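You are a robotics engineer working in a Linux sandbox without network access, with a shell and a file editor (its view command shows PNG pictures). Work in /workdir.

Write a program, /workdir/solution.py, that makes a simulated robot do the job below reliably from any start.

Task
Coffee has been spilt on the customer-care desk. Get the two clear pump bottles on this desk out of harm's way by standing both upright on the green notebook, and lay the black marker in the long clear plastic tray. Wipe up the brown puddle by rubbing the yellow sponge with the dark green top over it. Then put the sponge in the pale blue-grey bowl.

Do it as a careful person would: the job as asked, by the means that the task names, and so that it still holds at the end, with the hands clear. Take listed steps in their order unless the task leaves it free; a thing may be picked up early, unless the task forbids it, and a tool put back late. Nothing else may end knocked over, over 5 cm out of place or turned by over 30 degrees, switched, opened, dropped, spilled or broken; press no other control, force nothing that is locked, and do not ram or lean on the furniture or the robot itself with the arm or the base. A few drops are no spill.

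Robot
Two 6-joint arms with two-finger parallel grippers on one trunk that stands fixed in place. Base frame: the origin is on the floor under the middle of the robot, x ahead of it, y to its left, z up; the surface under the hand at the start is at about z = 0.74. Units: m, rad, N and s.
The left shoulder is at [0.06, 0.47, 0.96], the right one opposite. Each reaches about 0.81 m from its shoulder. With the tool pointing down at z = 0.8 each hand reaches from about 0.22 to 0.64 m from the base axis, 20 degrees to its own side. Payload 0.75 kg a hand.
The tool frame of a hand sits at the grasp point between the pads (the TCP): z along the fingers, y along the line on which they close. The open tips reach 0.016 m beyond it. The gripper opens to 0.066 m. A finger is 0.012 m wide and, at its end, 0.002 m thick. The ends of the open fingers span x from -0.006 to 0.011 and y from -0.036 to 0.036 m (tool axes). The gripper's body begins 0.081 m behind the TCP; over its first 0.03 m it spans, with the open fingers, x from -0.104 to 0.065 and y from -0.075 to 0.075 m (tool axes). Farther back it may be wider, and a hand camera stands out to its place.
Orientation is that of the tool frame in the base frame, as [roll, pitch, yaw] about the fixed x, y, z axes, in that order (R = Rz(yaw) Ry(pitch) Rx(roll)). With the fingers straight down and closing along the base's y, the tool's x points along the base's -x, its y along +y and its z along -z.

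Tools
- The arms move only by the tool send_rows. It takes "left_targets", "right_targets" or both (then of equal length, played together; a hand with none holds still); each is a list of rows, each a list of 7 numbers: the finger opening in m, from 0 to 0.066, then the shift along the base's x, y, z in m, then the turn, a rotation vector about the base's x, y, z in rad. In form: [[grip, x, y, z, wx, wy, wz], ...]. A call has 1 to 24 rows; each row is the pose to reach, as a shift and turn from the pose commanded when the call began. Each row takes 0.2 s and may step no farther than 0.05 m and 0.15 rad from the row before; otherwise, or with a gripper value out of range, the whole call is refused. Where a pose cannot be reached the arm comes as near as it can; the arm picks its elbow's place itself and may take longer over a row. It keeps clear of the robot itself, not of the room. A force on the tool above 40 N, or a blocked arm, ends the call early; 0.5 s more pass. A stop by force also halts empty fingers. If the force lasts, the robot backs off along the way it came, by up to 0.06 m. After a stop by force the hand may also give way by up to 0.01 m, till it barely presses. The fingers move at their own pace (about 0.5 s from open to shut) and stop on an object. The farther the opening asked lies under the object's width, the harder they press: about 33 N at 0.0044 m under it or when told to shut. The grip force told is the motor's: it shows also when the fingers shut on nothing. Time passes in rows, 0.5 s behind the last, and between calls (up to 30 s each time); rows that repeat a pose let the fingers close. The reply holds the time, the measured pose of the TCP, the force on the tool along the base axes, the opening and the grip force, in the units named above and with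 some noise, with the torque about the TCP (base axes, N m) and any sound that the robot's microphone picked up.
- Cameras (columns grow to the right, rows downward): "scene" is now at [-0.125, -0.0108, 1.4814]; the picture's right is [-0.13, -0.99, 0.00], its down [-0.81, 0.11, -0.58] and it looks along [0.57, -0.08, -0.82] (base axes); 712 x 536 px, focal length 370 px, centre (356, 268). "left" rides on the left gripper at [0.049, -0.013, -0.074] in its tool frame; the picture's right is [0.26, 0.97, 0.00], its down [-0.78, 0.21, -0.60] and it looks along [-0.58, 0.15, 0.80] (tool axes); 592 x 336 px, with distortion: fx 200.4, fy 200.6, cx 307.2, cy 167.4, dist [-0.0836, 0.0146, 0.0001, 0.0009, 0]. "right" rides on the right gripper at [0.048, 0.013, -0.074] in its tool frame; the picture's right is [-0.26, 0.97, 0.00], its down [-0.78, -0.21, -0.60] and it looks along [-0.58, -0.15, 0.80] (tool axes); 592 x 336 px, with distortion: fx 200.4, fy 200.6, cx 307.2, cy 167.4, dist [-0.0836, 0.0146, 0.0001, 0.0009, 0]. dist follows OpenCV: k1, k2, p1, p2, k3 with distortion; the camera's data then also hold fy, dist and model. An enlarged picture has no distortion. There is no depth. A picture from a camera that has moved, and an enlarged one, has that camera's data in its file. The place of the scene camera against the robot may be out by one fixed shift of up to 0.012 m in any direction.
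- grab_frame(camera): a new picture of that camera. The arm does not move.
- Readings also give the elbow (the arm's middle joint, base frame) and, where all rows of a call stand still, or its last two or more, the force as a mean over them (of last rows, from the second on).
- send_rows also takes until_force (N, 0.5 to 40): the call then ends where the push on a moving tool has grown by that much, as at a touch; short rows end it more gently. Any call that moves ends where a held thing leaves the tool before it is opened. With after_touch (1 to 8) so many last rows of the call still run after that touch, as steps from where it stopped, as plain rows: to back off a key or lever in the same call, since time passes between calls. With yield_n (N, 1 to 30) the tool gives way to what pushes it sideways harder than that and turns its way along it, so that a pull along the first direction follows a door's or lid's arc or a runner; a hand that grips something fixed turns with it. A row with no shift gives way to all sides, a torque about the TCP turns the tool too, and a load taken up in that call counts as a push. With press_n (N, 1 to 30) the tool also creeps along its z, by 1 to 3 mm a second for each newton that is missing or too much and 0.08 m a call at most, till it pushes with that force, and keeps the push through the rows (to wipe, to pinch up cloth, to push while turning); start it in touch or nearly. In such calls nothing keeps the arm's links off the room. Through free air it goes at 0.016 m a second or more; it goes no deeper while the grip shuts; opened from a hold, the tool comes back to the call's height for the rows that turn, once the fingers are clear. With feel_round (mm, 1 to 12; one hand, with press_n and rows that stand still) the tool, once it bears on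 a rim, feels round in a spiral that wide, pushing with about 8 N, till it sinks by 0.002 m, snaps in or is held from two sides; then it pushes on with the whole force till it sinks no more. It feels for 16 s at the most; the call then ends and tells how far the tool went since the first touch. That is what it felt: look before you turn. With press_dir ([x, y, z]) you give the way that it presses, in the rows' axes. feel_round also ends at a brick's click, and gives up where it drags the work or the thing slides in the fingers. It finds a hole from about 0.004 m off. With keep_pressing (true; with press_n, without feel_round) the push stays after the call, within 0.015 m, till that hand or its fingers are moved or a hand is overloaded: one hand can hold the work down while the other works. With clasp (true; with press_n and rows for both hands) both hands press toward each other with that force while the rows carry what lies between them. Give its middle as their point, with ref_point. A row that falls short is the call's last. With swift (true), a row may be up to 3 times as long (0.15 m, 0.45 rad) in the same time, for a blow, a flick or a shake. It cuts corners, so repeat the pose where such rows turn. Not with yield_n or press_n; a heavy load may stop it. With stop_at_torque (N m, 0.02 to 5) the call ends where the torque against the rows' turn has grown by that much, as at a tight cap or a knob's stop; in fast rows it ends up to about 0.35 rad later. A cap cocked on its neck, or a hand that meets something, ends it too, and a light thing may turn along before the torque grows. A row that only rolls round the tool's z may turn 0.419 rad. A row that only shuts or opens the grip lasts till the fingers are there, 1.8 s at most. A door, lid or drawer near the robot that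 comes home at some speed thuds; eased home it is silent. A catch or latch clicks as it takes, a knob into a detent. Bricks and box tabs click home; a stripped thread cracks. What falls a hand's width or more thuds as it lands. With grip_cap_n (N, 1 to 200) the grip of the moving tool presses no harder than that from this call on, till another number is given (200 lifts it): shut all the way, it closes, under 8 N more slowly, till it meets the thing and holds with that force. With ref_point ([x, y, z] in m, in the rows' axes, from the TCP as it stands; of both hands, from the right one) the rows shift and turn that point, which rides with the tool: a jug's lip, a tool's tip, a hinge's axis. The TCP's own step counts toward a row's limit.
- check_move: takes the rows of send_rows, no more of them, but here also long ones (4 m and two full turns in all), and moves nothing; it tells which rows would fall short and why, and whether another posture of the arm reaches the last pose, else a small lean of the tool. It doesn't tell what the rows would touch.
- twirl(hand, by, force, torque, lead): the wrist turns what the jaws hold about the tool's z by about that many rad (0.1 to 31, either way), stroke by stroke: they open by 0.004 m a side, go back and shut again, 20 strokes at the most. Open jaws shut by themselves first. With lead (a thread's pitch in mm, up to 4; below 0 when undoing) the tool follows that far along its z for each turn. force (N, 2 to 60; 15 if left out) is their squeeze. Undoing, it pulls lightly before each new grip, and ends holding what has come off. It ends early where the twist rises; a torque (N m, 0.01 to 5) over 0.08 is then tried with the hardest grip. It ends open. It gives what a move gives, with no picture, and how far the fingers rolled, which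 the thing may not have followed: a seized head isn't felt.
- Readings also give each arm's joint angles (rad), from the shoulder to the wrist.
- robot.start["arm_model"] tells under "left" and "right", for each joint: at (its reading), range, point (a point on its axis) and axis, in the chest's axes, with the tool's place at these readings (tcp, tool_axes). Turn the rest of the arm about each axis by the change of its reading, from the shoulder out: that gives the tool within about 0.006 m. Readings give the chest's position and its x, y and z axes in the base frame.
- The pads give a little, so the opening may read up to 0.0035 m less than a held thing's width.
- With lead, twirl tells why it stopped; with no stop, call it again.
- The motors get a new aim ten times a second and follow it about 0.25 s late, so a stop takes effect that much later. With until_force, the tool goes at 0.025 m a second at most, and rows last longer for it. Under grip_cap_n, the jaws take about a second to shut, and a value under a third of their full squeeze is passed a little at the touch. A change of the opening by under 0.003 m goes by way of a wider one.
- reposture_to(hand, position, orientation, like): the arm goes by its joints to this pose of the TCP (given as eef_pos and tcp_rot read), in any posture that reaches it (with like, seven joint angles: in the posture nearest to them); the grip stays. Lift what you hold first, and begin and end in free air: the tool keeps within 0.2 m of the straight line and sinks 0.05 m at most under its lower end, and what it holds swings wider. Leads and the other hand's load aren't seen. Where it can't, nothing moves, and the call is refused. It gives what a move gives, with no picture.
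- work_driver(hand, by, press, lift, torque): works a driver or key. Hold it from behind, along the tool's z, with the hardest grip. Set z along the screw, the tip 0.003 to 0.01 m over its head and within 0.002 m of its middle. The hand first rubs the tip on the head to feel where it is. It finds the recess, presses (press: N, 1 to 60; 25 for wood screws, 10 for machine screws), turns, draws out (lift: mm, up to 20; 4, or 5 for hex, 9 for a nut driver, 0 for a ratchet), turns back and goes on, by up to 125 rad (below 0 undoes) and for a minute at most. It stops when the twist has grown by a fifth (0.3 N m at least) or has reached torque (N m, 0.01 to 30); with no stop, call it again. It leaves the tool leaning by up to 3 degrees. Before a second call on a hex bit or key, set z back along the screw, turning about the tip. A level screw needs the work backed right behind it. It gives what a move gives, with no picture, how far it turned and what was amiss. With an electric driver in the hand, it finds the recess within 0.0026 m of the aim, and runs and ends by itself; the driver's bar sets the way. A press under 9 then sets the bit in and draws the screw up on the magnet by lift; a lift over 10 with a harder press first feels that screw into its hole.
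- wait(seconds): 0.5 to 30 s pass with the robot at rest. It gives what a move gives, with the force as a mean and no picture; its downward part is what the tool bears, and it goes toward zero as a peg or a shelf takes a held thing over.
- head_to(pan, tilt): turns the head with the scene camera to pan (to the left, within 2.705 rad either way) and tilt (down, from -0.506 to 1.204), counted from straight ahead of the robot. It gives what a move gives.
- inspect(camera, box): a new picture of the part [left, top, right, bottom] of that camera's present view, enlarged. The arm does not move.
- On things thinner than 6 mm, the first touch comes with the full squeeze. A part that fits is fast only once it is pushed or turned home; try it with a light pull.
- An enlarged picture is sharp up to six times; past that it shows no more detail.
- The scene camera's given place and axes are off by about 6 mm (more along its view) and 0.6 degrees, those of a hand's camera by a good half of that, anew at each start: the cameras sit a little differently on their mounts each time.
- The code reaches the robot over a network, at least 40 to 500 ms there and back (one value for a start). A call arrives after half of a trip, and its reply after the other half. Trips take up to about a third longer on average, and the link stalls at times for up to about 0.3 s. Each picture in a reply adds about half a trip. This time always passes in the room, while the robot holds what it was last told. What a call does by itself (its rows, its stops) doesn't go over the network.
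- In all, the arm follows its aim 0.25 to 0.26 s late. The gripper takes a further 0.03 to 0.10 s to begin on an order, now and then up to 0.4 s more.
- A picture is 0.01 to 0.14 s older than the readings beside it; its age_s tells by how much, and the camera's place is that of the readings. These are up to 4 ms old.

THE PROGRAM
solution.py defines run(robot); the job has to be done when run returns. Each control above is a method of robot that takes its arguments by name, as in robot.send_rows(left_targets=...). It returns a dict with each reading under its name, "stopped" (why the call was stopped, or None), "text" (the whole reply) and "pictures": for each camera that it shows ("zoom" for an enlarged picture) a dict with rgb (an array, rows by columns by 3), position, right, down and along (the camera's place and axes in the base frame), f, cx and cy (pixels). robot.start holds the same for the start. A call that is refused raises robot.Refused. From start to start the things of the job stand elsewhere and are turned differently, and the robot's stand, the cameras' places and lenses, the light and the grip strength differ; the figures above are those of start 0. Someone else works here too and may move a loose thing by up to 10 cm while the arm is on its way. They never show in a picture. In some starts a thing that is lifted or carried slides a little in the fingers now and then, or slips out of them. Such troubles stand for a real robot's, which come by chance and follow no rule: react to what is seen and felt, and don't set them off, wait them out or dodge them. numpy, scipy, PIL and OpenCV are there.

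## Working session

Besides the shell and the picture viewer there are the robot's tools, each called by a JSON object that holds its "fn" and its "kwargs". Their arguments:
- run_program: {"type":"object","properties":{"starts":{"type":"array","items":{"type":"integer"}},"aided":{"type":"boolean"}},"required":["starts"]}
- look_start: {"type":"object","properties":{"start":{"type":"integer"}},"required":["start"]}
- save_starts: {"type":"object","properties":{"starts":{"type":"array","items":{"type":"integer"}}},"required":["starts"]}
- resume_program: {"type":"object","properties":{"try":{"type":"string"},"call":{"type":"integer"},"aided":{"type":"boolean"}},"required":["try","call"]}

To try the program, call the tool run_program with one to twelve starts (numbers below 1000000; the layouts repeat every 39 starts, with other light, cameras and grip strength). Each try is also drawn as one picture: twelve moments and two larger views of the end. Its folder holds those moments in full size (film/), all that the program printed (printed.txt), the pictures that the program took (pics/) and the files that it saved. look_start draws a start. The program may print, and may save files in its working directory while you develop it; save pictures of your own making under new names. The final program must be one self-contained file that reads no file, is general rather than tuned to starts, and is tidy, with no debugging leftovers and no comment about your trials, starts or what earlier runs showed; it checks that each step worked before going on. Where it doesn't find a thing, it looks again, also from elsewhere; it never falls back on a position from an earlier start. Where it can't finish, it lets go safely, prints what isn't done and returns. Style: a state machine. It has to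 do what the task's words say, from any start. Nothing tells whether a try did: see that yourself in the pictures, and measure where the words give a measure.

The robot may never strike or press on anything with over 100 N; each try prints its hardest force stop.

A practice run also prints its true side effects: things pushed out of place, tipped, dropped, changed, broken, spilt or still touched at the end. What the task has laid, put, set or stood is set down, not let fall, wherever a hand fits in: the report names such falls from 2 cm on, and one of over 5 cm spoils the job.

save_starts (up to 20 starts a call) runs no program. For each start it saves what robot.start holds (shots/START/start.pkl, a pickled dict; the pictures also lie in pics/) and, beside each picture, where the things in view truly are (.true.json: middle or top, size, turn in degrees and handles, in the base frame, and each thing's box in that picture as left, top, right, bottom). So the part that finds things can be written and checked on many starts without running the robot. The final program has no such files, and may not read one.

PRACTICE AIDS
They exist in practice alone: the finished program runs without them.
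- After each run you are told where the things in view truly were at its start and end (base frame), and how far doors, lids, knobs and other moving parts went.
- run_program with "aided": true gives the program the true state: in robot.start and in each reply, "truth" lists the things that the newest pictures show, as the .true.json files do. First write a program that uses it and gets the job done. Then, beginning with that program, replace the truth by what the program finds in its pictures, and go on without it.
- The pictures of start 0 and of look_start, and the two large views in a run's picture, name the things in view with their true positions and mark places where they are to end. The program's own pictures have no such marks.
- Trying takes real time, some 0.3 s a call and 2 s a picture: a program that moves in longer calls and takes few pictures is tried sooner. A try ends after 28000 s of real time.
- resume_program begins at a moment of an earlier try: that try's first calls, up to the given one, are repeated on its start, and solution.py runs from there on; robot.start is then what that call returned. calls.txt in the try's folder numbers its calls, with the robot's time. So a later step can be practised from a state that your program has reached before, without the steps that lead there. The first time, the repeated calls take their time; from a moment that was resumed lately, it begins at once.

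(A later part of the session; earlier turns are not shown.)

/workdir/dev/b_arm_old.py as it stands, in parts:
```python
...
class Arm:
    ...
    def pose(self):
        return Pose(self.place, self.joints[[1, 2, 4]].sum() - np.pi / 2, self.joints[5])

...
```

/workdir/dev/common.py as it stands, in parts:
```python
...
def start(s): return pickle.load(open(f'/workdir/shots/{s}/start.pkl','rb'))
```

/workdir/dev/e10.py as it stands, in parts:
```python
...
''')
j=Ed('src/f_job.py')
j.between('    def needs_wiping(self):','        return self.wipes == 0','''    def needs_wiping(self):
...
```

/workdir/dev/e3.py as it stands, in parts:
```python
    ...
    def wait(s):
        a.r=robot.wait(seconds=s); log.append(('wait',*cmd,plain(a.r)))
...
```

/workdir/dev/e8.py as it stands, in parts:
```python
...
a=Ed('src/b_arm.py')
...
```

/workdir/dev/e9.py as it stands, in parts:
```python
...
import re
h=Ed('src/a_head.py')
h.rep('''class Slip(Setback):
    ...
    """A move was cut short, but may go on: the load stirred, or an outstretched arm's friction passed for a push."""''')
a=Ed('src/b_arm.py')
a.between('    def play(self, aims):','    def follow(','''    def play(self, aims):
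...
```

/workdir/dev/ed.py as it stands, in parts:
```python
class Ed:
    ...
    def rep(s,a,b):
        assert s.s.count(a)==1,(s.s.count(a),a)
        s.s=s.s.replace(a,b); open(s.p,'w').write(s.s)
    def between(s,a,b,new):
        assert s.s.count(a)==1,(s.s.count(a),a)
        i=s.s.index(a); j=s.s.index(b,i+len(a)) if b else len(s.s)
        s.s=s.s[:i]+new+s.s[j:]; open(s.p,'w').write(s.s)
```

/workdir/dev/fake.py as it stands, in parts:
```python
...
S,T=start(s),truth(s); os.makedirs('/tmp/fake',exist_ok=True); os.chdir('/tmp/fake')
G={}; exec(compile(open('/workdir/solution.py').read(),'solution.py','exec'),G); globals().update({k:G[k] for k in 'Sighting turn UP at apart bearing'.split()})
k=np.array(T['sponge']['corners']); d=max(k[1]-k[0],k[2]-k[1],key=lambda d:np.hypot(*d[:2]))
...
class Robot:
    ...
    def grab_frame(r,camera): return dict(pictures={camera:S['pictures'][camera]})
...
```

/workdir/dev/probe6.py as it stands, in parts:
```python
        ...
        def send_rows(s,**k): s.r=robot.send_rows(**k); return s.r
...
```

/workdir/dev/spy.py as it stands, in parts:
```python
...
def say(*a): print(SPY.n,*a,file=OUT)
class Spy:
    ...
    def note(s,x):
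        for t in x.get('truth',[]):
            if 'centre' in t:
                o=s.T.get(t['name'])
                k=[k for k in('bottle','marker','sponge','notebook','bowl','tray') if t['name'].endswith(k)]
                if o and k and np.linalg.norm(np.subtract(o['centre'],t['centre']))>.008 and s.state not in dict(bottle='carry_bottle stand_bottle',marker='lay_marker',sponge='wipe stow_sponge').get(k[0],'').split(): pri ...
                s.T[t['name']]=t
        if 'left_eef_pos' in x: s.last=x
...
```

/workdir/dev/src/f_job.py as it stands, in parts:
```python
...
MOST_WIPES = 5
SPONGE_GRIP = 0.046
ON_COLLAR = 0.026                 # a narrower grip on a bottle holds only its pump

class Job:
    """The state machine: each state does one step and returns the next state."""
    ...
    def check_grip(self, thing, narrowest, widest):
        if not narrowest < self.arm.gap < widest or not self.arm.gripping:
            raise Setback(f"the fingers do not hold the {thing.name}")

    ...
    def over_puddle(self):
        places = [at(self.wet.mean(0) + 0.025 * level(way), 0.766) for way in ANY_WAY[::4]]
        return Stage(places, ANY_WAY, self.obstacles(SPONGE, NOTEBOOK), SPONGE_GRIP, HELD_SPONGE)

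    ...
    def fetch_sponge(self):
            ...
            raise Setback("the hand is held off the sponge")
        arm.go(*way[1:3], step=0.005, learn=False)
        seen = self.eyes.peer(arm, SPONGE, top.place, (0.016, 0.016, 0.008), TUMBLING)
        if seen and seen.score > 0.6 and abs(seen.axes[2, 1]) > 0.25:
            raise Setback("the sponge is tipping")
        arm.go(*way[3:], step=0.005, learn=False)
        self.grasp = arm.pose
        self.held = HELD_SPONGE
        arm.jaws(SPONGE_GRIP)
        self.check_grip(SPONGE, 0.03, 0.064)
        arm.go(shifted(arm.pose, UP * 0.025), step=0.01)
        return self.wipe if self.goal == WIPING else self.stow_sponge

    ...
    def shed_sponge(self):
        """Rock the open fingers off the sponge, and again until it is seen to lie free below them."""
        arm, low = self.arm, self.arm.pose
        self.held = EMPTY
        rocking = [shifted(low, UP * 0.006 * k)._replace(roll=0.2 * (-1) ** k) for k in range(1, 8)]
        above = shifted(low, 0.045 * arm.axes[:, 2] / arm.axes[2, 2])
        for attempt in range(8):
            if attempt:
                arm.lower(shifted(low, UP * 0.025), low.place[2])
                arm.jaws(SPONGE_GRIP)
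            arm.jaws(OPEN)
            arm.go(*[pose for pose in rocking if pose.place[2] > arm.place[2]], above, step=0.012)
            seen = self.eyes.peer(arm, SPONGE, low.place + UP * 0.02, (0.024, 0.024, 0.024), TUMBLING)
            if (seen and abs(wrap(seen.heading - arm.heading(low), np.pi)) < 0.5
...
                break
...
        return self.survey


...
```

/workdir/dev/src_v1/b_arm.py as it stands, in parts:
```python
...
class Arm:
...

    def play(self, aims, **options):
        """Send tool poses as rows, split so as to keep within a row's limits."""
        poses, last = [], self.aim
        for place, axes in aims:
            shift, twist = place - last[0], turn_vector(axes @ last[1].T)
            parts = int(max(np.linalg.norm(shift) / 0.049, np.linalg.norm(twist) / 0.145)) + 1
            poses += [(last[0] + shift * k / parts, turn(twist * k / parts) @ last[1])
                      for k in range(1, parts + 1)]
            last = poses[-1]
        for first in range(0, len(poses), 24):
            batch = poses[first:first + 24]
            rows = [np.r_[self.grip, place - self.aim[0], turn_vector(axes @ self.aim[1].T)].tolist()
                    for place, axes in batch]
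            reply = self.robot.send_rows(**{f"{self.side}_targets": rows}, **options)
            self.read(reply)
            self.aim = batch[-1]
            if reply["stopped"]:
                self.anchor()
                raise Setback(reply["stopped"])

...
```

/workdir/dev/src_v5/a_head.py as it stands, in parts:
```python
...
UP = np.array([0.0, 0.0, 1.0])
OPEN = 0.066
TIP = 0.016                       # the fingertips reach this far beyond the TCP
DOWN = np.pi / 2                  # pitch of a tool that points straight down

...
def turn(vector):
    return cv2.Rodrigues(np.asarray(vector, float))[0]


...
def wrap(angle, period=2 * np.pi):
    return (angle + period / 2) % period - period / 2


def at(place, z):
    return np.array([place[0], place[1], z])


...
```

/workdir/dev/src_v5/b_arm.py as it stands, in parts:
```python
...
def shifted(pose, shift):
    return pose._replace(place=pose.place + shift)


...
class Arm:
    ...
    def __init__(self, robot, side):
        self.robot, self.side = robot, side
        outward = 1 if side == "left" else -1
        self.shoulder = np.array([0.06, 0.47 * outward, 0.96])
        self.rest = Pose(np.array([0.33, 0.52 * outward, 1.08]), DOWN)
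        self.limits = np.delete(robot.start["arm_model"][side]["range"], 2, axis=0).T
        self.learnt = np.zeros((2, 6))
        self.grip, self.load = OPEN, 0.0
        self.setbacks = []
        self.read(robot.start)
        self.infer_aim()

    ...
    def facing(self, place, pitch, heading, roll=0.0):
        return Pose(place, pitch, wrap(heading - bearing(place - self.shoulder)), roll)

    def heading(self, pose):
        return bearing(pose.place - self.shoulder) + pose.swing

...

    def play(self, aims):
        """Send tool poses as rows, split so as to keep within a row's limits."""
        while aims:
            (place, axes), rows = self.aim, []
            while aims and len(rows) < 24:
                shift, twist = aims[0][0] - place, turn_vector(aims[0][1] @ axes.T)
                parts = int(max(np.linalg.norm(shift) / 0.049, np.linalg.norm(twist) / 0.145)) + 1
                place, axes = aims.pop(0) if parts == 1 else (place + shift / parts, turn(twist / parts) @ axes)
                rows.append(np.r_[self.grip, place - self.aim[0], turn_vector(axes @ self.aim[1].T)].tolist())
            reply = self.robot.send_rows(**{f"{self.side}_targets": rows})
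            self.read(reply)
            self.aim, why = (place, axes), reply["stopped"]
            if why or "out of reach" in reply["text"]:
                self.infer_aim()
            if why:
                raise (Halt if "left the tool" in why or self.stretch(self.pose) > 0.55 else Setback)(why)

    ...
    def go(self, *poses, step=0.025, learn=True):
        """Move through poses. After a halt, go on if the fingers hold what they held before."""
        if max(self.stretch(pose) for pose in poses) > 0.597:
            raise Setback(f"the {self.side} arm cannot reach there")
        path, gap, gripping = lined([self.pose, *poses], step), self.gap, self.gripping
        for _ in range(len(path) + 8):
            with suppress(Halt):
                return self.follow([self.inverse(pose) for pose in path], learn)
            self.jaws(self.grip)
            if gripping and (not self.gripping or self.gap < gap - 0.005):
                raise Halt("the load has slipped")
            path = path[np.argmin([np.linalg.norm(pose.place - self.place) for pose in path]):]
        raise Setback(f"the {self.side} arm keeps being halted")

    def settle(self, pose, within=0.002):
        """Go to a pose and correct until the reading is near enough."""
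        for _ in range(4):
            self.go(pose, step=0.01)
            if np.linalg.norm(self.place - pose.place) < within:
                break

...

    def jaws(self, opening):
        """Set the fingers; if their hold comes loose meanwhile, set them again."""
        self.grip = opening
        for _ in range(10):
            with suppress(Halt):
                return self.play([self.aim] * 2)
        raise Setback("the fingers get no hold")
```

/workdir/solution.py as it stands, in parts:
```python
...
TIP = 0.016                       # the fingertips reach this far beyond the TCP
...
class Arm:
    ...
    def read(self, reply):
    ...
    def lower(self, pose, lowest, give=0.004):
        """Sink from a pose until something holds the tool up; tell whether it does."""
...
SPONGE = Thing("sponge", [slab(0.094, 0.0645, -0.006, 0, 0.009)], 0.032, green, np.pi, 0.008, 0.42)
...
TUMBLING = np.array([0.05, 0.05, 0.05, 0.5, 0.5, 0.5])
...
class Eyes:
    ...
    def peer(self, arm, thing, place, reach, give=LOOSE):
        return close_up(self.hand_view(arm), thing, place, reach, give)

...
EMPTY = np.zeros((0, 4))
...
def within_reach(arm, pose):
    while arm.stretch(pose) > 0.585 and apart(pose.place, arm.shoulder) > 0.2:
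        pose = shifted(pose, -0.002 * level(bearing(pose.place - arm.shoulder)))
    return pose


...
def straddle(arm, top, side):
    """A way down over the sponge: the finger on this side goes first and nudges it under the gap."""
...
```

```bash
cd /workdir/dev && awk '$1>=134 && $1<=256' ../runs/035_start106/out.txt | cut -c1-200 | sed -E 's/ +/ /g' | awk '{k=$0; sub(/^[0-9]+ /,"",k); if(k==p){c++}else{if(c)print "   x"c; c=0; print}; p=k}' | head -70; sed -n '140,146p' ../runs/035_start106/calls.txt | cut -c1-200
```

```text
134 go r [ 0.2613 -0.0689 0.8179] p90 s-59 n1 err [ 0.3 -0.6 -1.4] F [3.9, 5.6, -2.3] gap 0.0659 0.1
135 see 135:right sponge 0.96 [ 0.2632 -0.0698 0.7725] h4 tilt0.7 [-4. 1. 16.]
136 go r [ 0.2632 -0.0698 0.8025] p90 s-59 n1 err [ 0.2 -0.6 1. ] F [-4.5, -8.2, -2.9] gap 0.0659 0.1
137 see 137:right sponge 0.96 [ 0.2641 -0.0702 0.7726] h4 tilt0.7 [-3. 1. 17.]
137 shift [-0.0233 0.0025 0. ]
138 go r [ 0.266 -0.0555 0.8106] p90 s-59 n1 err [ 0.2 0.9 -0.3] F [-1.0, -1.8, -3.5] gap 0.0659 0.1
139 go r [ 0.2672 -0.0705 0.7896] p90 s-58 n2 err [-1.1 0.7 -0.4] F [2.1, 5.1, -2.6] gap 0.0659 0.0
140 see 140:right sponge 0.96 [ 0.2634 -0.0782 0.7724] h-176 tilt3.3 [-5. -0. 16.]
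142 go r [ 0.268 -0.0819 0.7672] p90 s-58 n2 err [-0. -0.7 -0.5] F [-3.4, -7.3, -1.4] gap 0.0659 0.1
143 TEXT stopped in row 2 (right hand): the held thing left the tool; the commanded pose is now the measured one
   x9
152 SETBACK Setback('the fingers get no hold')
152 STATE recover t=260 cpu 53
154 TEXT stopped in row 3 (right hand): the held thing left the tool; the commanded pose is now the measured one
155 TEXT stopped in row 2 (right hand): the held thing left the tool; the commanded pose is now the measured one
   x9
164 SETBACK Setback('the fingers get no hold')
164 STATE recover t=272 cpu 54
166 TEXT stopped in row 1 (right hand): the held thing left the tool; the commanded pose is now the measured one
167 TEXT stopped in row 2 (right hand): the held thing left the tool; the commanded pose is now the measured one
   x9
176 SETBACK Setback('the fingers get no hold')
176 STATE recover t=284 cpu 54
178 TEXT stopped in row 3 (right hand): the held thing left the tool; the commanded pose is now the measured one
179 jaws 0.046 gap 0.0437 6.4
179 SETBACK Halt('the load has slipped')
179 STATE recover t=288 cpu 54
181 TEXT stopped in row 5 (right hand): the held thing left the tool; the commanded pose is now the measured one
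182 TEXT stopped in row 2 (right hand): the held thing left the tool; the commanded pose is now the measured one
   x9
191 SETBACK Setback('the fingers get no hold')
191 STATE recover t=301 cpu 54
193 TEXT stopped in row 3 (right hand): the held thing left the tool; the commanded pose is now the measured one
194 TEXT stopped in row 2 (right hand): the held thing left the tool; the commanded pose is now the measured one
   x9
203 SETBACK Setback('the fingers get no hold')
203 STATE recover t=313 cpu 54
205 TEXT stopped in row 2 (right hand): the held thing left the tool; the commanded pose is now the measured one
   x10
215 SETBACK Setback('the fingers get no hold')
215 STATE recover t=326 cpu 54
217 TEXT stopped in row 3 (right hand): the held thing left the tool; the commanded pose is now the measured one
218 TEXT stopped in row 2 (right hand): the held thing left the tool; the commanded pose is now the measured one
   x4
223 jaws 0.046 gap 0.0469 5.6
224 go r [ 0.2706 -0.0799 0.7624] p91 s-58 n1 err [0.6 0.2 1.6] F [1.3, 2.7, 2.3] gap 0.0471 5.5
225 go r [ 0.2706 -0.0799 0.7574] p91 s-58 n1 err [0.8 0.6 3.3] F [2.5, 4.8, 6.0] gap 0.0473 5.9
226 go r [ 0.2706 -0.0799 0.7547] p91 s-58 n1 err [1.1 0.9 5. ] F [-5.3, -9.1, 5.8] gap 0.0473 5.8
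227 go r [ 0.2717 -0.079 0.7597] p91 s-58 n1 err [0.2 0.1 0.4] F [-0.7, -0.3, 1.7] gap 0.0471 5.8
227 lower False [ 0.2719 -0.0789 0.7601]
227 STATE shed_sponge t=342 cpu 54
228 jaws 0.066 gap 0.0659 0.0
230 MOVED sponge [0.273, -0.085, 0.759] [0.272, -0.081, 0.775] None
231 MOVED sponge [0.272, -0.081, 0.775] [0.273, -0.082, 0.787] None
232 go r [ 0.2725 -0.0791 0.8051] p91 s-58 n8 err [-0.5 -1.3 -1.9] F [-0.3, -1.3, -2.2] gap 0.0659 0.1
233 see 233:right sponge 0.96 [ 0.2733 -0.0837 0.8031] h3 tilt12.1 [ 0. -2. 16.]
234 MOVED sponge [0.273, -0.082, 0.787] [0.273, -0.082, 0.762] None
234 go r [ 0.2719 -0.0789 0.7801] p91 s-58 n1 err [ 0.1 -1. -1.1] F [-2.0, -5.0, -2.9] gap 0.0659 0.0
235 go r [ 0.2719 -0.0789 0.7751] p91 s-58 n1 err [ 0.6 0. -0.2] F [2.2, 4.0, -1.0] gap 0.0659 0.0
236 go r [ 0.2719 -0.0789 0.7701] p91 s-58 n1 err [ 0.6 -0.5 -0.1] F [-0.7, -2.6, -1.1] gap 0.0659 0.1
237 go r [ 0.2719 -0.0789 0.7651] p91 s-58 n1 err [0. 0.7 0. ] F [-3.4, -5.7, -1.2] gap 0.0659 0.2
238 go r [ 0.2719 -0.0789 0.7601] p91 s-58 n1 err [ 0. 0.2 -0.3] F [-0.2, -2.2, -0.4] gap 0.0659 0.1
239 go r [ 0.2719 -0.0787 0.7598] p91 s-58 n1 err [0.1 0.2 0.2] F [0.5, 0.4, -1.7] gap 0.0659 0.1
239 lower False [ 0.272 -0.0785 0.76 ]
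240 TEXT stopped in row 2 (right hand): the held thing left the tool; the commanded pose is now the measured one
   x9
249 SETBACK Setback('the fingers get no hold')
   x1
249 STATE recover t=380 cpu 54
251 TEXT stopped in row 3 (right hand): the held thing left the tool; the commanded pose is now the measured one
140 243.2 s grab_frame
141 248.7 s send_rows
142 249.5 s send_rows
143 251.2 s send_rows
144 252.2 s send_rows
145 253.1 s send_rows
146 254.0 s send_rows
```

```bash
cd /workdir/dev && for r in ../runs/03[045]_* ../runs/028_*; do echo -n "$(basename $r | sed 's/start//'):$(awk '/STATE fetch_sponge/{f=1} f&&/TEXT.*left the tool/{c++} f&&/jaws 0.046/{print c+0, $5,$6; exit}' $r/out.txt)/$(awk '/STATE wipe/{f=1} /STATE shed/{f=0} f&&/TEXT.*left the tool/{c++} END{print c+0}' $r/out.txt); "; done
```

```text
030_15:4 0.0466 6.4/0; 030_24:0 0.0459 0.1/0; 030_25:0 0.0475 5.3/0; 030_26:0 0.0475 5.1/0; 030_27:0 0.0467 6.1/0; 030_28:4 0.047 4.9/0; 030_30:7 0.0454 5.8/0; 030_31:0 0.0477 5.1/0; 030_34:0 0.0478 5.3/0; 030_35:0 0.0473 5.2/0; 034_11:2 0.0471 4.4/0; 034_14:0 0.0475 4.4/0; 034_16:0 0.0474 5.6/0; 034_17:2 0.0462 5.1/0; 034_24:0 0.0473 4.6/0; 034_31:0 0.0474 5.5/0; 034_33:1 0.0471 4.7/0; 034_34:0 0.0474 5.7/0; 034_38:1 0.0444 6.1/1; 034_4:3 0.0388 8.0/0; 035_100:1 0.0473 4.8/0; 035_101:0 0.0479 5.3/0; 035_102:0 0.0465 5.0/0; 035_103:0 0.0475 5.4/0; 035_104:0 0.0476 5.3/0; 035_105:2 0.0472 4.6/1; 035_106:33 0.0437 6.4/0; 035_107:3 0.0462 6.2/0; 035_108:0 0.0474 5.0/0; 035_109:0 0.0472 5.0/0; 035_110:2 0.0471 4.7/0; 035_111:0 0.0474 4.9/0; 028_11:1 0.0471 5.4/0; 028_12:1 0.0462 5.5/0; 028_13:0 0.0475 5.4/0; 028_15:/0; 028_16:0 0.0474 4.8/0; 028_18:0 0.0473 4.6/0; 028_19:1 0.0473 4.3/0; 028_21:0 0.0473 4.9/0; 028_22:2 0.0461 5.5/0; 028_23:1 0.0465 5.1/0; 
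```

```bash
cd /workdir/dev && cat > probe11.py <<'E'

def run(robot):
    t0=[robot.start['time']]
    def S(tag,*g,dz=0,**k):
        r=robot.send_rows(right_targets=[[x,0,0,dz*(i+1)/len(g),0,0,0] for i,x in enumerate(g)],**k)
        print(tag,g[-1],len(g),k or '','gap',r['right_finger_gap'],r['right_gripper_force'],'dt %.1f'%(r['time']-t0[0]),(r['stopped'] or '')[:16]); t0[0]=r['time']; return r
    def W():
        r=robot.wait(seconds=1); print('  wait',r['right_finger_gap'],r['right_gripper_force']); t0[0]=r['time']
    r=S('a',.046,.046); print(r['text'][:600]); S('a',.046,.046); S('a',.046,.046); W(); S('a',.046,.046); W(); S('a1',.046); W(); S('a',.046,.046,.046,.046)
    S('open',.066,.066); S('b',.046); W(); S('b',.046,.046,.046,.046)
    S('open',.066,.066); S('c',0,0,grip_cap_n=6); S('c',0,0); W(); S('c',0,0,0,0)
    S('open',.066,.066,grip_cap_n=200); S('d',.062,.058,.054,.05,.046,.046,.046); W(); S('d',.046,.046,.046,.046)
E
cat probe11.py > ../solution.py
```

```text
(no output)
```

{"fn": "resume_program", "kwargs": {"try": "035_start106", "call": 142}}

```text
start 106: the program ran to its end; ended at 286 s after 22 calls; force stops 0; side effects: sponge is still touched; sponge was laid on the spill, not wiped over it; picture: runs/036_start106/film.png
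truly, at the start (base frame, m): front sanitizer bottle middle [0.484, -0.028, 0.835], turned -77.0 degrees; notebook middle [0.328, 0.139, 0.746], turned -1.0 degrees; back sanitizer bottle middle [0.622, -0.067, 0.831], turned -6.0 degrees; marker middle [0.43, -0.333, 0.749], turned -180.0 degrees; acrylic pen tray top [0.352, -0.43, 0.743], turned 180.0 degrees; sponge middle [0.267, -0.071, 0.756]; plastic bowl middle [0.29, -0.26, 0.768], turned 180.0 degrees; front sanitizer bottle pump middle [0.48, -0.026, 0.95], slid to -0.0 (shut 0.0, open 0.013); marker cap middle [0.429, -0.38, 0.75], turned -180.0 degrees; acrylic pen tray middle [0.352, -0.43, 0.764], turned 180.0 degrees; tick key middle [0.582, -0.37, 0.758], slid to 0.0 (shut 0.0, open 0.003); tab key middle [0.575, -0.389, 0.757], slid to 0.0 (shut 0.0, open 0.003); caps key middle [0.566, -0.406, 0.756], slid to 0.0 (shut 0.0, open 0.003); control key middle [0.541, -0.434, 0.754], slid to 0.0 (shut 0.0, open 0.003); shift key middle [0.559, -0.424, 0.755], slid to 0.0 (shut 0.0, open 0.003); escape key middle [0.594, -0.352, 0.759], slid to 0.0 (shut 0.0, open 0.003)
truly, at the end (base frame, m): front sanitizer bottle middle [0.323, 0.184, 0.848], turned -55.0 degrees; notebook middle [0.328, 0.139, 0.746], turned -1.0 degrees; back sanitizer bottle middle [0.34, 0.085, 0.844], turned 21.0 degrees; marker middle [0.356, -0.426, 0.753], turned 95.0 degrees; sponge middle [0.268, -0.083, 0.756]; plastic bowl middle [0.29, -0.26, 0.768], turned 180.0 degrees; back sanitizer bottle pump middle [0.344, 0.087, 0.955], slid to -0.0 (shut 0.0, open 0.013); front sanitizer bottle pump middle [0.319, 0.185, 0.963], slid to -0.0 (shut 0.0, open 0.013); extension card middle [0.51, 0.16, 0.74], turned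 -94.0 degrees; marker cap middle [0.309, -0.429, 0.754], turned 95.0 degrees; acrylic pen tray middle [0.353, -0.426, 0.764], turned -178.0 degrees; mug middle [0.54, 0.63, 0.787], turned 20.0 degrees; tab key middle [0.575, -0.389, 0.757], slid to 0.0 (shut 0.0, open 0.003); caps key middle [0.566, -0.406, 0.756], slid to 0.0 (shut 0.0, open 0.003); ticket card middle [0.52, 0.32, 0.74], turned -87.0 degrees; plastic fork middle [0.636, -0.312, 0.744], turned 138.0 degrees
truly, parts that move: front sanitizer bottle pump slides from 0 (shut) to 13 (open) mm: -0 at the start, -0 to -0 on the way, -0 at the end; tick key slides from 0 (shut) to 3 (open) mm: 0 at the start, 0 to 0 on the way, 0 at the end; tab key slides from 0 (shut) to 3 (open) mm: 0 at the start, 0 to 0 on the way, 0 at the end; caps key slides from 0 (shut) to 3 (open) mm: 0 at the start, 0 to 0 on the way, 0 at the end; control key slides from 0 (shut) to 3 (open) mm: 0 at the start, 0 to 0 on the way, 0 at the end; shift key slides from 0 (shut) to 3 (open) mm: 0 at the start, 0 to 0 on the way, 0 at the end; escape key slides from 0 (shut) to 3 (open) mm: 0 at the start, 0 to 0 on the way, 0 at the end; one key slides from 0 (shut) to 3 (open) mm: 0 at the start, 0 to 0 on the way, 0 at the end
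a 0.046 2  gap 0.0509 3.6 dt 1.6 stopped in row 2
time: 251.1
left_eef_pos: [0.3302, 0.5195, 1.0827]
left_tcp_rot: [3.142, 0.006, -2.962]
left_ft_force: [0.6, 0.5, 0.3]
left_mean force: [-0.12, 0.05, 0.03]
left_wrist_torque: [0.01, -0.04, 0.02]
left_finger_gap: 0.0659
left_gripper_force: 0.2
left_joint angles: [-0.182, -0.281, 0.0, 1.792, 0.0, 1.625, -0.002]
left_elbow: [0.034, 0.4649, 1.2648]
right_eef_pos: [0.2681, -0.0816, 0.7676]
right_tcp_rot: [3.142, -0.002, -3.074]
right_ft_force: [-4.3, -7.3, -0.9]
right_mean force: [-0.56, -1.88, -0.65]
right_wrist_torque: [0.38, -0.25, 0.04]
right_finger_gap: 0.0509
right_gripper_force: 3.6
right_jo
a 0.046 2  gap 0.0505 3.9 dt 1.1 stopped in row 2
a 0.046 2  gap 0.0509 3.5 dt 1.0 stopped in row 2
  wait 0.0454 6.3
a 0.046 2  gap 0.0477 5.2 dt 1.5 
  wait 0.0397 7.7
a1 0.046 1  gap 0.0458 6.0 dt 1.4 
  wait 0.0448 6.3
a 0.046 4  gap 0.0448 6.2 dt 1.9 
open 0.066 2  gap 0.0659 0.1 dt 1.2 
b 0.046 1  gap 0.0479 7.4 dt 1.2 stopped in row 1
  wait 0.0469 5.5
b 0.046 4  gap 0.0469 5.0 dt 1.3 
open 0.066 2  gap 0.0659 0.0 dt 1.2 
c 0 2 {'grip_cap_n': 6} gap 0.053 3.2 dt 2.0 
c 0 2  gap 0.053 3.7 dt 0.9 
  wait 0.053 3.9
c 0 4  gap 0.053 3.3 dt 1.4 
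open 0.066 2 {'grip_cap_n': 200} gap 0.0659 0.0 dt 1.1 
d 0.046 7  gap 0.0483 4.8 dt 6.8 stopped in row 7
  wait 0.0464 4.8
d 0.046 4  gap 0.0481 4.5 dt 1.8
```

```bash
cd /workdir/dev && cat > probe11.py <<'E'

def run(robot):
    L=[]
    def S(tag,*g,dz=0,**k):
        r=robot.send_rows(right_targets=[[x,0,0,dz*(i+1)/len(g),0,0,0] for i,x in enumerate(g)],**k)
        L.append('%s %s/%s%s'%(tag,r['right_finger_gap'],r['right_gripper_force'],'!'*bool(r['stopped'])))
        if r['stopped']: W()
    def W():
        r=robot.wait(seconds=1); L.append('wait %s/%s'%(r['right_finger_gap'],r['right_gripper_force']))
    for g,cap in [(.046,200)]*3+[(0,7.9)]*3+[(0,10)]*3+[(.04,7.9)]*2:
        S('shut',g,g,grip_cap_n=cap); S('up',*[g]*4,dz=.015); S('down',*[g]*4,dz=-.015); S('open',.066,.066,grip_cap_n=200); print(g,cap,*L,sep=' | '); L.clear()
E
cat probe11.py > ../solution.py
```

```text
(no output)
```

{"fn": "resume_program", "kwargs": {"try": "035_start106", "call": 142}}

```text
start 106: the program ran to its end; ended at 331 s after 50 calls; force stops 0; side effects: sponge was laid on the spill, not wiped over it; picture: runs/037_start106/film.png
truly, at the start (base frame, m): front sanitizer bottle middle [0.484, -0.028, 0.835], turned -77.0 degrees; notebook middle [0.328, 0.139, 0.746], turned -1.0 degrees; back sanitizer bottle middle [0.622, -0.067, 0.831], turned -6.0 degrees; marker middle [0.43, -0.333, 0.749], turned -180.0 degrees; acrylic pen tray top [0.352, -0.43, 0.743], turned 180.0 degrees; sponge middle [0.267, -0.071, 0.756]; plastic bowl middle [0.29, -0.26, 0.768], turned 180.0 degrees; front sanitizer bottle pump middle [0.48, -0.026, 0.95], slid to -0.0 (shut 0.0, open 0.013); marker cap middle [0.429, -0.38, 0.75], turned -180.0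 degrees; acrylic pen tray middle [0.352, -0.43, 0.764], turned 180.0 degrees; tick key middle [0.582, -0.37, 0.758], slid to 0.0 (shut 0.0, open 0.003); tab key middle [0.575, -0.389, 0.757], slid to 0.0 (shut 0.0, open 0.003); caps key middle [0.566, -0.406, 0.756], slid to 0.0 (shut 0.0, open 0.003); control key middle [0.541, -0.434, 0.754], slid to 0.0 (shut 0.0, open 0.003); shift key middle [0.559, -0.424, 0.755], slid to 0.0 (shut 0.0, open 0.003); escape key middle [0.594, -0.352, 0.759], slid to 0.0 (shut 0.0, open 0.003)
truly, at the end (base frame, m): front sanitizer bottle middle [0.323, 0.184, 0.848], turned -55.0 degrees; notebook middle [0.328, 0.139, 0.746], turned -1.0 degrees; back sanitizer bottle middle [0.34, 0.085, 0.844], turned 21.0 degrees; marker middle [0.356, -0.426, 0.753], turned 95.0 degrees; sponge middle [0.265, -0.09, 0.756]; plastic bowl middle [0.29, -0.26, 0.768], turned 180.0 degrees; back sanitizer bottle pump middle [0.344, 0.087, 0.955], slid to -0.0 (shut 0.0, open 0.013); front sanitizer bottle pump middle [0.319, 0.185, 0.963], slid to -0.0 (shut 0.0, open 0.013); marker cap middle [0.309, -0.429, 0.754], turned 95.0 degrees; extension card middle [0.51, 0.16, 0.74], turned -94.0 degrees; acrylic pen tray middle [0.353, -0.426, 0.764], turned -178.0 degrees; mug middle [0.54, 0.63, 0.787], turned 20.0 degrees; caps key middle [0.566, -0.406, 0.756], slid to 0.0 (shut 0.0, open 0.003); plastic fork middle [0.636, -0.312, 0.744], turned 138.0 degrees; ticket card middle [0.52, 0.32, 0.74], turned -87.0 degrees; shift key middle [0.559, -0.424, 0.755], slid to 0.0 (shut 0.0, open 0.003)
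truly, parts that move: front sanitizer bottle pump slides from 0 (shut) to 13 (open) mm: -0 at the start, -0 to -0 on the way, -0 at the end; tick key slides from 0 (shut) to 3 (open) mm: 0 at the start, 0 to 0 on the way, 0 at the end; tab key slides from 0 (shut) to 3 (open) mm: 0 at the start, 0 to 0 on the way, 0 at the end; caps key slides from 0 (shut) to 3 (open) mm: 0 at the start, 0 to 0 on the way, 0 at the end; control key slides from 0 (shut) to 3 (open) mm: 0 at the start, 0 to 0 on the way, 0 at the end; shift key slides from 0 (shut) to 3 (open) mm: 0 at the start, 0 to 0 on the way, 0 at the end; escape key slides from 0 (shut) to 3 (open) mm: 0 at the start, 0 to 0 on the way, 0 at the end; back sanitizer bottle pump slides from 0 (shut) to 13 (open) mm: -0 at the start, -0 to -0 on the way, -0 at the end
0.046 | 200 | shut 0.0509/3.6! | wait 0.0464/5.4 | up 0.0505/3.7! | wait 0.0395/7.1 | down 0.0469/5.1 | open 0.0659/0.0
0.046 | 200 | shut 0.0574/0.1! | wait 0.0405/8.5 | up 0.0502/3.8 | down 0.0583/1.5! | wait 0.0441/6.0 | open 0.0659/0.0
0.046 | 200 | shut 0.0498/4.0! | wait 0.0401/7.9 | up 0.0509/4.1 | down 0.0464/5.3! | wait 0.0441/6.7 | open 0.0659/0.0
0 | 7.9 | shut 0.0483/5.1 | up 0.0452/5.6 | down 0.0433/6.1 | open 0.0659/0.0
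0 | 7.9 | shut 0.0488/5.0 | up 0.0448/5.3 | down 0.0431/6.5 | open 0.0659/0.0
0 | 7.9 | shut 0.0477/5.5 | up 0.0443/5.7 | down 0.0428/6.1 | open 0.0657/0.1
0 | 10 | shut 0.0424/6.9 | up 0.0346/8.3 | down 0.0346/8.0 | open 0.0659/0.1
0 | 10 | shut 0.0433/6.0 | up 0.0353/8.0 | down 0.0342/8.7 | open 0.0659/0.0
0 | 10 | shut 0.0426/6.5 | up 0.0346/8.8 | down 0.0346/8.8 | open 0.0659/0.1
0.04 | 7.9 | shut 0.0481/5.0 | up 0.0441/5.8 | down 0.0424/5.9 | open 0.0659/0.0
0.04 | 7.9 | shut 0.0471/5.7 | up 0.0437/6.2 | down 0.042/6.3 | open 0.0659/0.1
```

```bash
cd /workdir/dev && python - <<'E'
from ed import Ed
e=Ed('src/b_arm.py')
e.rep("self.grip, self.load = OPEN, 0.0","self.grip, self.cap, self.load = OPEN, FIRM, 0.0")
e.rep("def play(self, aims):","def play(self, aims, **options):")
e.rep('''rows})
            self.read''','''rows}, **options)
            self.read''')
e.rep("self.jaws(self.grip)\n","self.jaws(self.grip, self.cap)\n")
e.rep('''    def jaws(self, opening):
        """Set the fingers; if their hold comes loose meanwhile, set them again."""
        self.grip = opening
''','''    def jaws(self, opening, cap=FIRM):
        """Set the fingers and their greatest force; if their hold comes loose meanwhile, set them again."""
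        self.grip, self.cap = opening, cap
''')
e.rep("self.play([self.aim] * 2)","self.play([self.aim] * 2, grip_cap_n=cap)")
e=Ed('src/a_head.py')
e.rep("OPEN = 0.066\n","OPEN = 0.066\nFIRM, GENTLE = 200, 7.4           # caps on the grip's force\n")
e=Ed('src/f_job.py')
e.rep("SPONGE_GRIP = 0.046\n","")
e.rep("NOTEBOOK), SPONGE_GRIP, HELD","NOTEBOOK), 0.046, HELD")
e.s=e.s.replace("arm.jaws(SPONGE_GRIP)","arm.jaws(0.0, GENTLE)"); e.rep("check_grip(SPONGE, 0.03,","check_grip(SPONGE, 0.025,")
E
cat > probe12.py <<'E'

def run(robot):
    global SPY
    SPY=Spy(robot); J=Job(SPY); a=J.arm=min(J.arms,key=lambda a:a.place[2]); SPY.state='wipe'
    out=open('res.txt','w',buffering=1)
    low=a.pose._replace(place=at(a.place,.761)); H=a.heading(low); A=turn(UP*H)
    def P(x,z,y=0,roll=0,dp=0): return a.facing(low.place+A@[x,y,z],low.pitch+dp,H,roll)
    def slow(): a.jaws(OPEN); a.go(P(0,.045),step=.003)
    def fast(): a.jaws(OPEN); a.go(P(0,.045),step=.048)
    def rock(): a.jaws(OPEN); a.go(*[P(0,.006*k,roll=.2*(-1)**k) for k in range(1,8)],P(0,.045),step=.012)
    def snap():
        a.jaws(0.,14); a.grip=OPEN; a.cap=FIRM; up=(a.aim[0]+UP*.047,a.aim[1]); a.play([a.aim,a.aim,up,up],grip_cap_n=200)
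    def drop():
        a.go(P(0,.015),step=.01); a.jaws(OPEN); SPY.grab_frame(camera=a.side); print('   after opening 15 up',SPY.T['sponge']['centre'][2],file=out); a.go(P(0,.045),step=.012)
    for rnd in range(3):
      for f in (slow,rock,fast,snap,drop):
        a.jaws(0.,GENTLE); a.go(shifted(a.pose,UP*.008),P(0,.012),step=.01); a.go(P(0,-.003),step=.005,learn=False); a.go(a.pose,learn=False); z=a.place[2]
        try: f()
        except Setback as e: print(e,file=out)
        SPY.grab_frame(camera=a.side); t=SPY.T['sponge']
        print(SPY.n,f.__name__,'z0',z,a.gap,'top',t['top_z'],'c',np.round(1000*(t['centre']-at(low.place,.756))@A),file=out)
        if t['top_z']>.776:
            SPY.wait(seconds=4); SPY.grab_frame(camera=a.side); t=SPY.T['sponge']; print('    4 s later',t['top_z'],t['centre'][2],file=out)
        if t['top_z']<.776:
            s=J.eyes.peer(a,SPONGE,at(low.place,.772),(.024,.024,0))
            w=straddle(a,a.facing(at(s.place,.772),low.pitch,H+wrap(s.heading-H,np.pi)),1)
            a.settle(w[0]); a.go(*w[1:],step=.006,learn=False)
        else: a.go(P(0,.005),step=.01)
E
cat src/*.py spy.py probe12.py > ../solution.py
```

```text
(no output)
```

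{"fn": "resume_program", "kwargs": {"try": "035_start106", "call": 142, "aided": true}}

```text
start 106: the program ran to its end; ended at 602 s after 172 calls; force stops 0; side effects: sponge is still touched; picture: runs/038_start106/film.png
truly, at the start (base frame, m): front sanitizer bottle middle [0.484, -0.028, 0.835], turned -77.0 degrees; notebook middle [0.328, 0.139, 0.746], turned -1.0 degrees; back sanitizer bottle middle [0.622, -0.067, 0.831], turned -6.0 degrees; marker middle [0.43, -0.333, 0.749], turned -180.0 degrees; acrylic pen tray top [0.352, -0.43, 0.743], turned 180.0 degrees; sponge middle [0.267, -0.071, 0.756]; plastic bowl middle [0.29, -0.26, 0.768], turned 180.0 degrees; front sanitizer bottle pump middle [0.48, -0.026, 0.95], slid to -0.0 (shut 0.0, open 0.013); marker cap middle [0.429, -0.38, 0.75], turned -180.0 degrees; acrylic pen tray middle [0.352, -0.43, 0.764], turned 180.0 degrees; tick key middle [0.582, -0.37, 0.758], slid to 0.0 (shut 0.0, open 0.003); tab key middle [0.575, -0.389, 0.757], slid to 0.0 (shut 0.0, open 0.003); caps key middle [0.566, -0.406, 0.756], slid to 0.0 (shut 0.0, open 0.003); control key middle [0.541, -0.434, 0.754], slid to 0.0 (shut 0.0, open 0.003); shift key middle [0.559, -0.424, 0.755], slid to 0.0 (shut 0.0, open 0.003); escape key middle [0.594, -0.352, 0.759], slid to 0.0 (shut 0.0, open 0.003)
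truly, at the end (base frame, m): front sanitizer bottle middle [0.323, 0.184, 0.848], turned -55.0 degrees; notebook middle [0.328, 0.139, 0.746], turned -1.0 degrees; back sanitizer bottle middle [0.34, 0.085, 0.844], turned 21.0 degrees; marker middle [0.356, -0.426, 0.753], turned 95.0 degrees; sponge middle [0.268, -0.096, 0.756]; plastic bowl middle [0.29, -0.26, 0.768], turned 180.0 degrees; back sanitizer bottle pump middle [0.344, 0.087, 0.955], slid to -0.0 (shut 0.0, open 0.013); marker cap middle [0.309, -0.429, 0.754], turned 95.0 degrees; acrylic pen tray middle [0.353, -0.426, 0.764], turned -178.0 degrees; front sanitizer bottle pump middle [0.319, 0.185, 0.963], slid to -0.0 (shut 0.0, open 0.013); extension card middle [0.51, 0.16, 0.74], turned -94.0 degrees; mug middle [0.54, 0.63, 0.787], turned 20.0 degrees; caps key middle [0.566, -0.406, 0.756], slid to 0.0 (shut 0.0, open 0.003); plastic fork middle [0.636, -0.312, 0.744], turned 138.0 degrees; shift key middle [0.559, -0.424, 0.755], slid to 0.0 (shut 0.0, open 0.003); ticket card middle [0.52, 0.32, 0.74], turned -87.0 degrees
truly, parts that move: front sanitizer bottle pump slides from 0 (shut) to 13 (open) mm: -0 at the start, -0 to -0 on the way, -0 at the end; tick key slides from 0 (shut) to 3 (open) mm: 0 at the start, 0 to 0 on the way, 0 at the end; tab key slides from 0 (shut) to 3 (open) mm: 0 at the start, 0 to 0 on the way, 0 at the end; caps key slides from 0 (shut) to 3 (open) mm: 0 at the start, 0 to 0 on the way, 0 at the end; control key slides from 0 (shut) to 3 (open) mm: 0 at the start, 0 to 0 on the way, 0 at the end; shift key slides from 0 (shut) to 3 (open) mm: 0 at the start, 0 to 0 on the way, 0 at the end; escape key slides from 0 (shut) to 3 (open) mm: 0 at the start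, 0 to 0 on the way, 0 at the end; back sanitizer bottle pump slides from 0 (shut) to 13 (open) mm: -0 at the start, -0 to -0 on the way, -0 at the end
```

```bash
cd /workdir/dev; cat ../runs/038*/res.txt
```

```text
8 slow z0 0.7641 0.0655 top 0.772 c [ 0. -1.  0.]
21 rock z0 0.7662 0.0657 top 0.805 c [ 0. -0. 30.]
    4 s later 0.805 0.786
31 fast z0 0.7652 0.0659 top 0.772 c [ 1. -2.  0.]
43 snap z0 0.7639 0.0659 top 0.772 c [-1. -3.  0.]
   after opening 15 up 0.756
56 drop z0 0.7633 0.0657 top 0.797 c [-1. -0. 20.]
    4 s later 0.796 0.777
66 slow z0 0.7624 0.0659 top 0.79 c [2. 4. 9.]
    4 s later 0.791 0.766
78 rock z0 0.7629 0.0659 top 0.807 c [ 3. -1. 29.]
    4 s later 0.807 0.785
88 fast z0 0.7643 0.0659 top 0.792 c [ 6. -8. 10.]
    4 s later 0.793 0.766
98 snap z0 0.7643 0.0657 top 0.789 c [ 8. -6.  9.]
    4 s later 0.791 0.766
   after opening 15 up 0.756
110 drop z0 0.7642 0.0657 top 0.772 c [ 7. -1.  0.]
122 slow z0 0.7647 0.0657 top 0.791 c [-4. -2. 18.]
    4 s later 0.791 0.774
134 rock z0 0.765 0.0659 top 0.772 c [-6. -5.  0.]
145 fast z0 0.7645 0.0659 top 0.772 c [-2. -2.  0.]
156 snap z0 0.7639 0.0657 top 0.79 c [-0. -7.  9.]
    4 s later 0.791 0.766
   after opening 15 up 0.756
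168 drop z0 0.7632 0.0655 top 0.772 c [-0. -2.  0.]
```

```bash
cd /workdir/dev && python - <<'E'
from ed import Ed
e=Ed('src/f_job.py')
e.between('''    def shed_sponge(self):''','''def run(robot):''','''    def shed_sponge(self):
        """Draw the open fingers off the sponge. If it clings, put it back and walk them off it, grip by grip."""
        arm, low = self.arm, self.arm.pose
        above = within_reach(arm, shifted(low, 0.045 * arm.axes[:, 2] / arm.axes[2, 2]))
        self.held = EMPTY
        arm.jaws(OPEN)
        for stride in (0.013, 0.015, 0.011) * 2:
            arm.go(shifted(low, UP * 0.04), above, step=0.02)
            seen = self.eyes.peer(arm, SPONGE, low.place + UP * 0.02, (0.024, 0.024, 0.024), TUMBLING)
            if (seen and abs(wrap(seen.heading - arm.heading(low), np.pi)) < 0.5
                    and seen.place[2] + 0.032 * abs(seen.axes[2, 1]) < arm.place[2] - TIP - 0.009):
                break
            arm.lower(shifted(low, UP * 0.025), low.place[2] + stride)
            for rise in (0, stride, stride):
                arm.jaws(0.0, GENTLE)
                arm.go(shifted(arm.pose, UP * rise), step=0.008)
                arm.jaws(OPEN)
        arm.go(within_reach(arm, shifted(above, UP * 0.035)), step=0.012)
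        return self.survey


''')
E
sh build.sh; python fake.py 3 | tail -2
python - <<'E'
s=open('/workdir/solution.py').read()
a="        arm.jaws(OPEN)\n        for stride in"
assert s.count(a)==1
s=s.replace(a,"""        for k in (1,2,3):
            arm.jaws(0.0,GENTLE); arm.go(shifted(low,UP*.013*k),step=.008); arm.jaws(OPEN); SPY.grab_frame(camera=arm.side); t=SPY.T['sponge']; say('RUNG',k,'d%.0f'%(1000*(t['top_z']-arm.place[2]+TIP)),t['top_z'])
"""+a)
open('/workdir/solution.py','w').write(s)
E
sed -i "s/sponge='wipe stow_sponge'/sponge='wipe stow_sponge shed_sponge fetch_sponge'/" spy.py ../solution.py
```

```text
The job is done.
ok 227 moves 488 s
```

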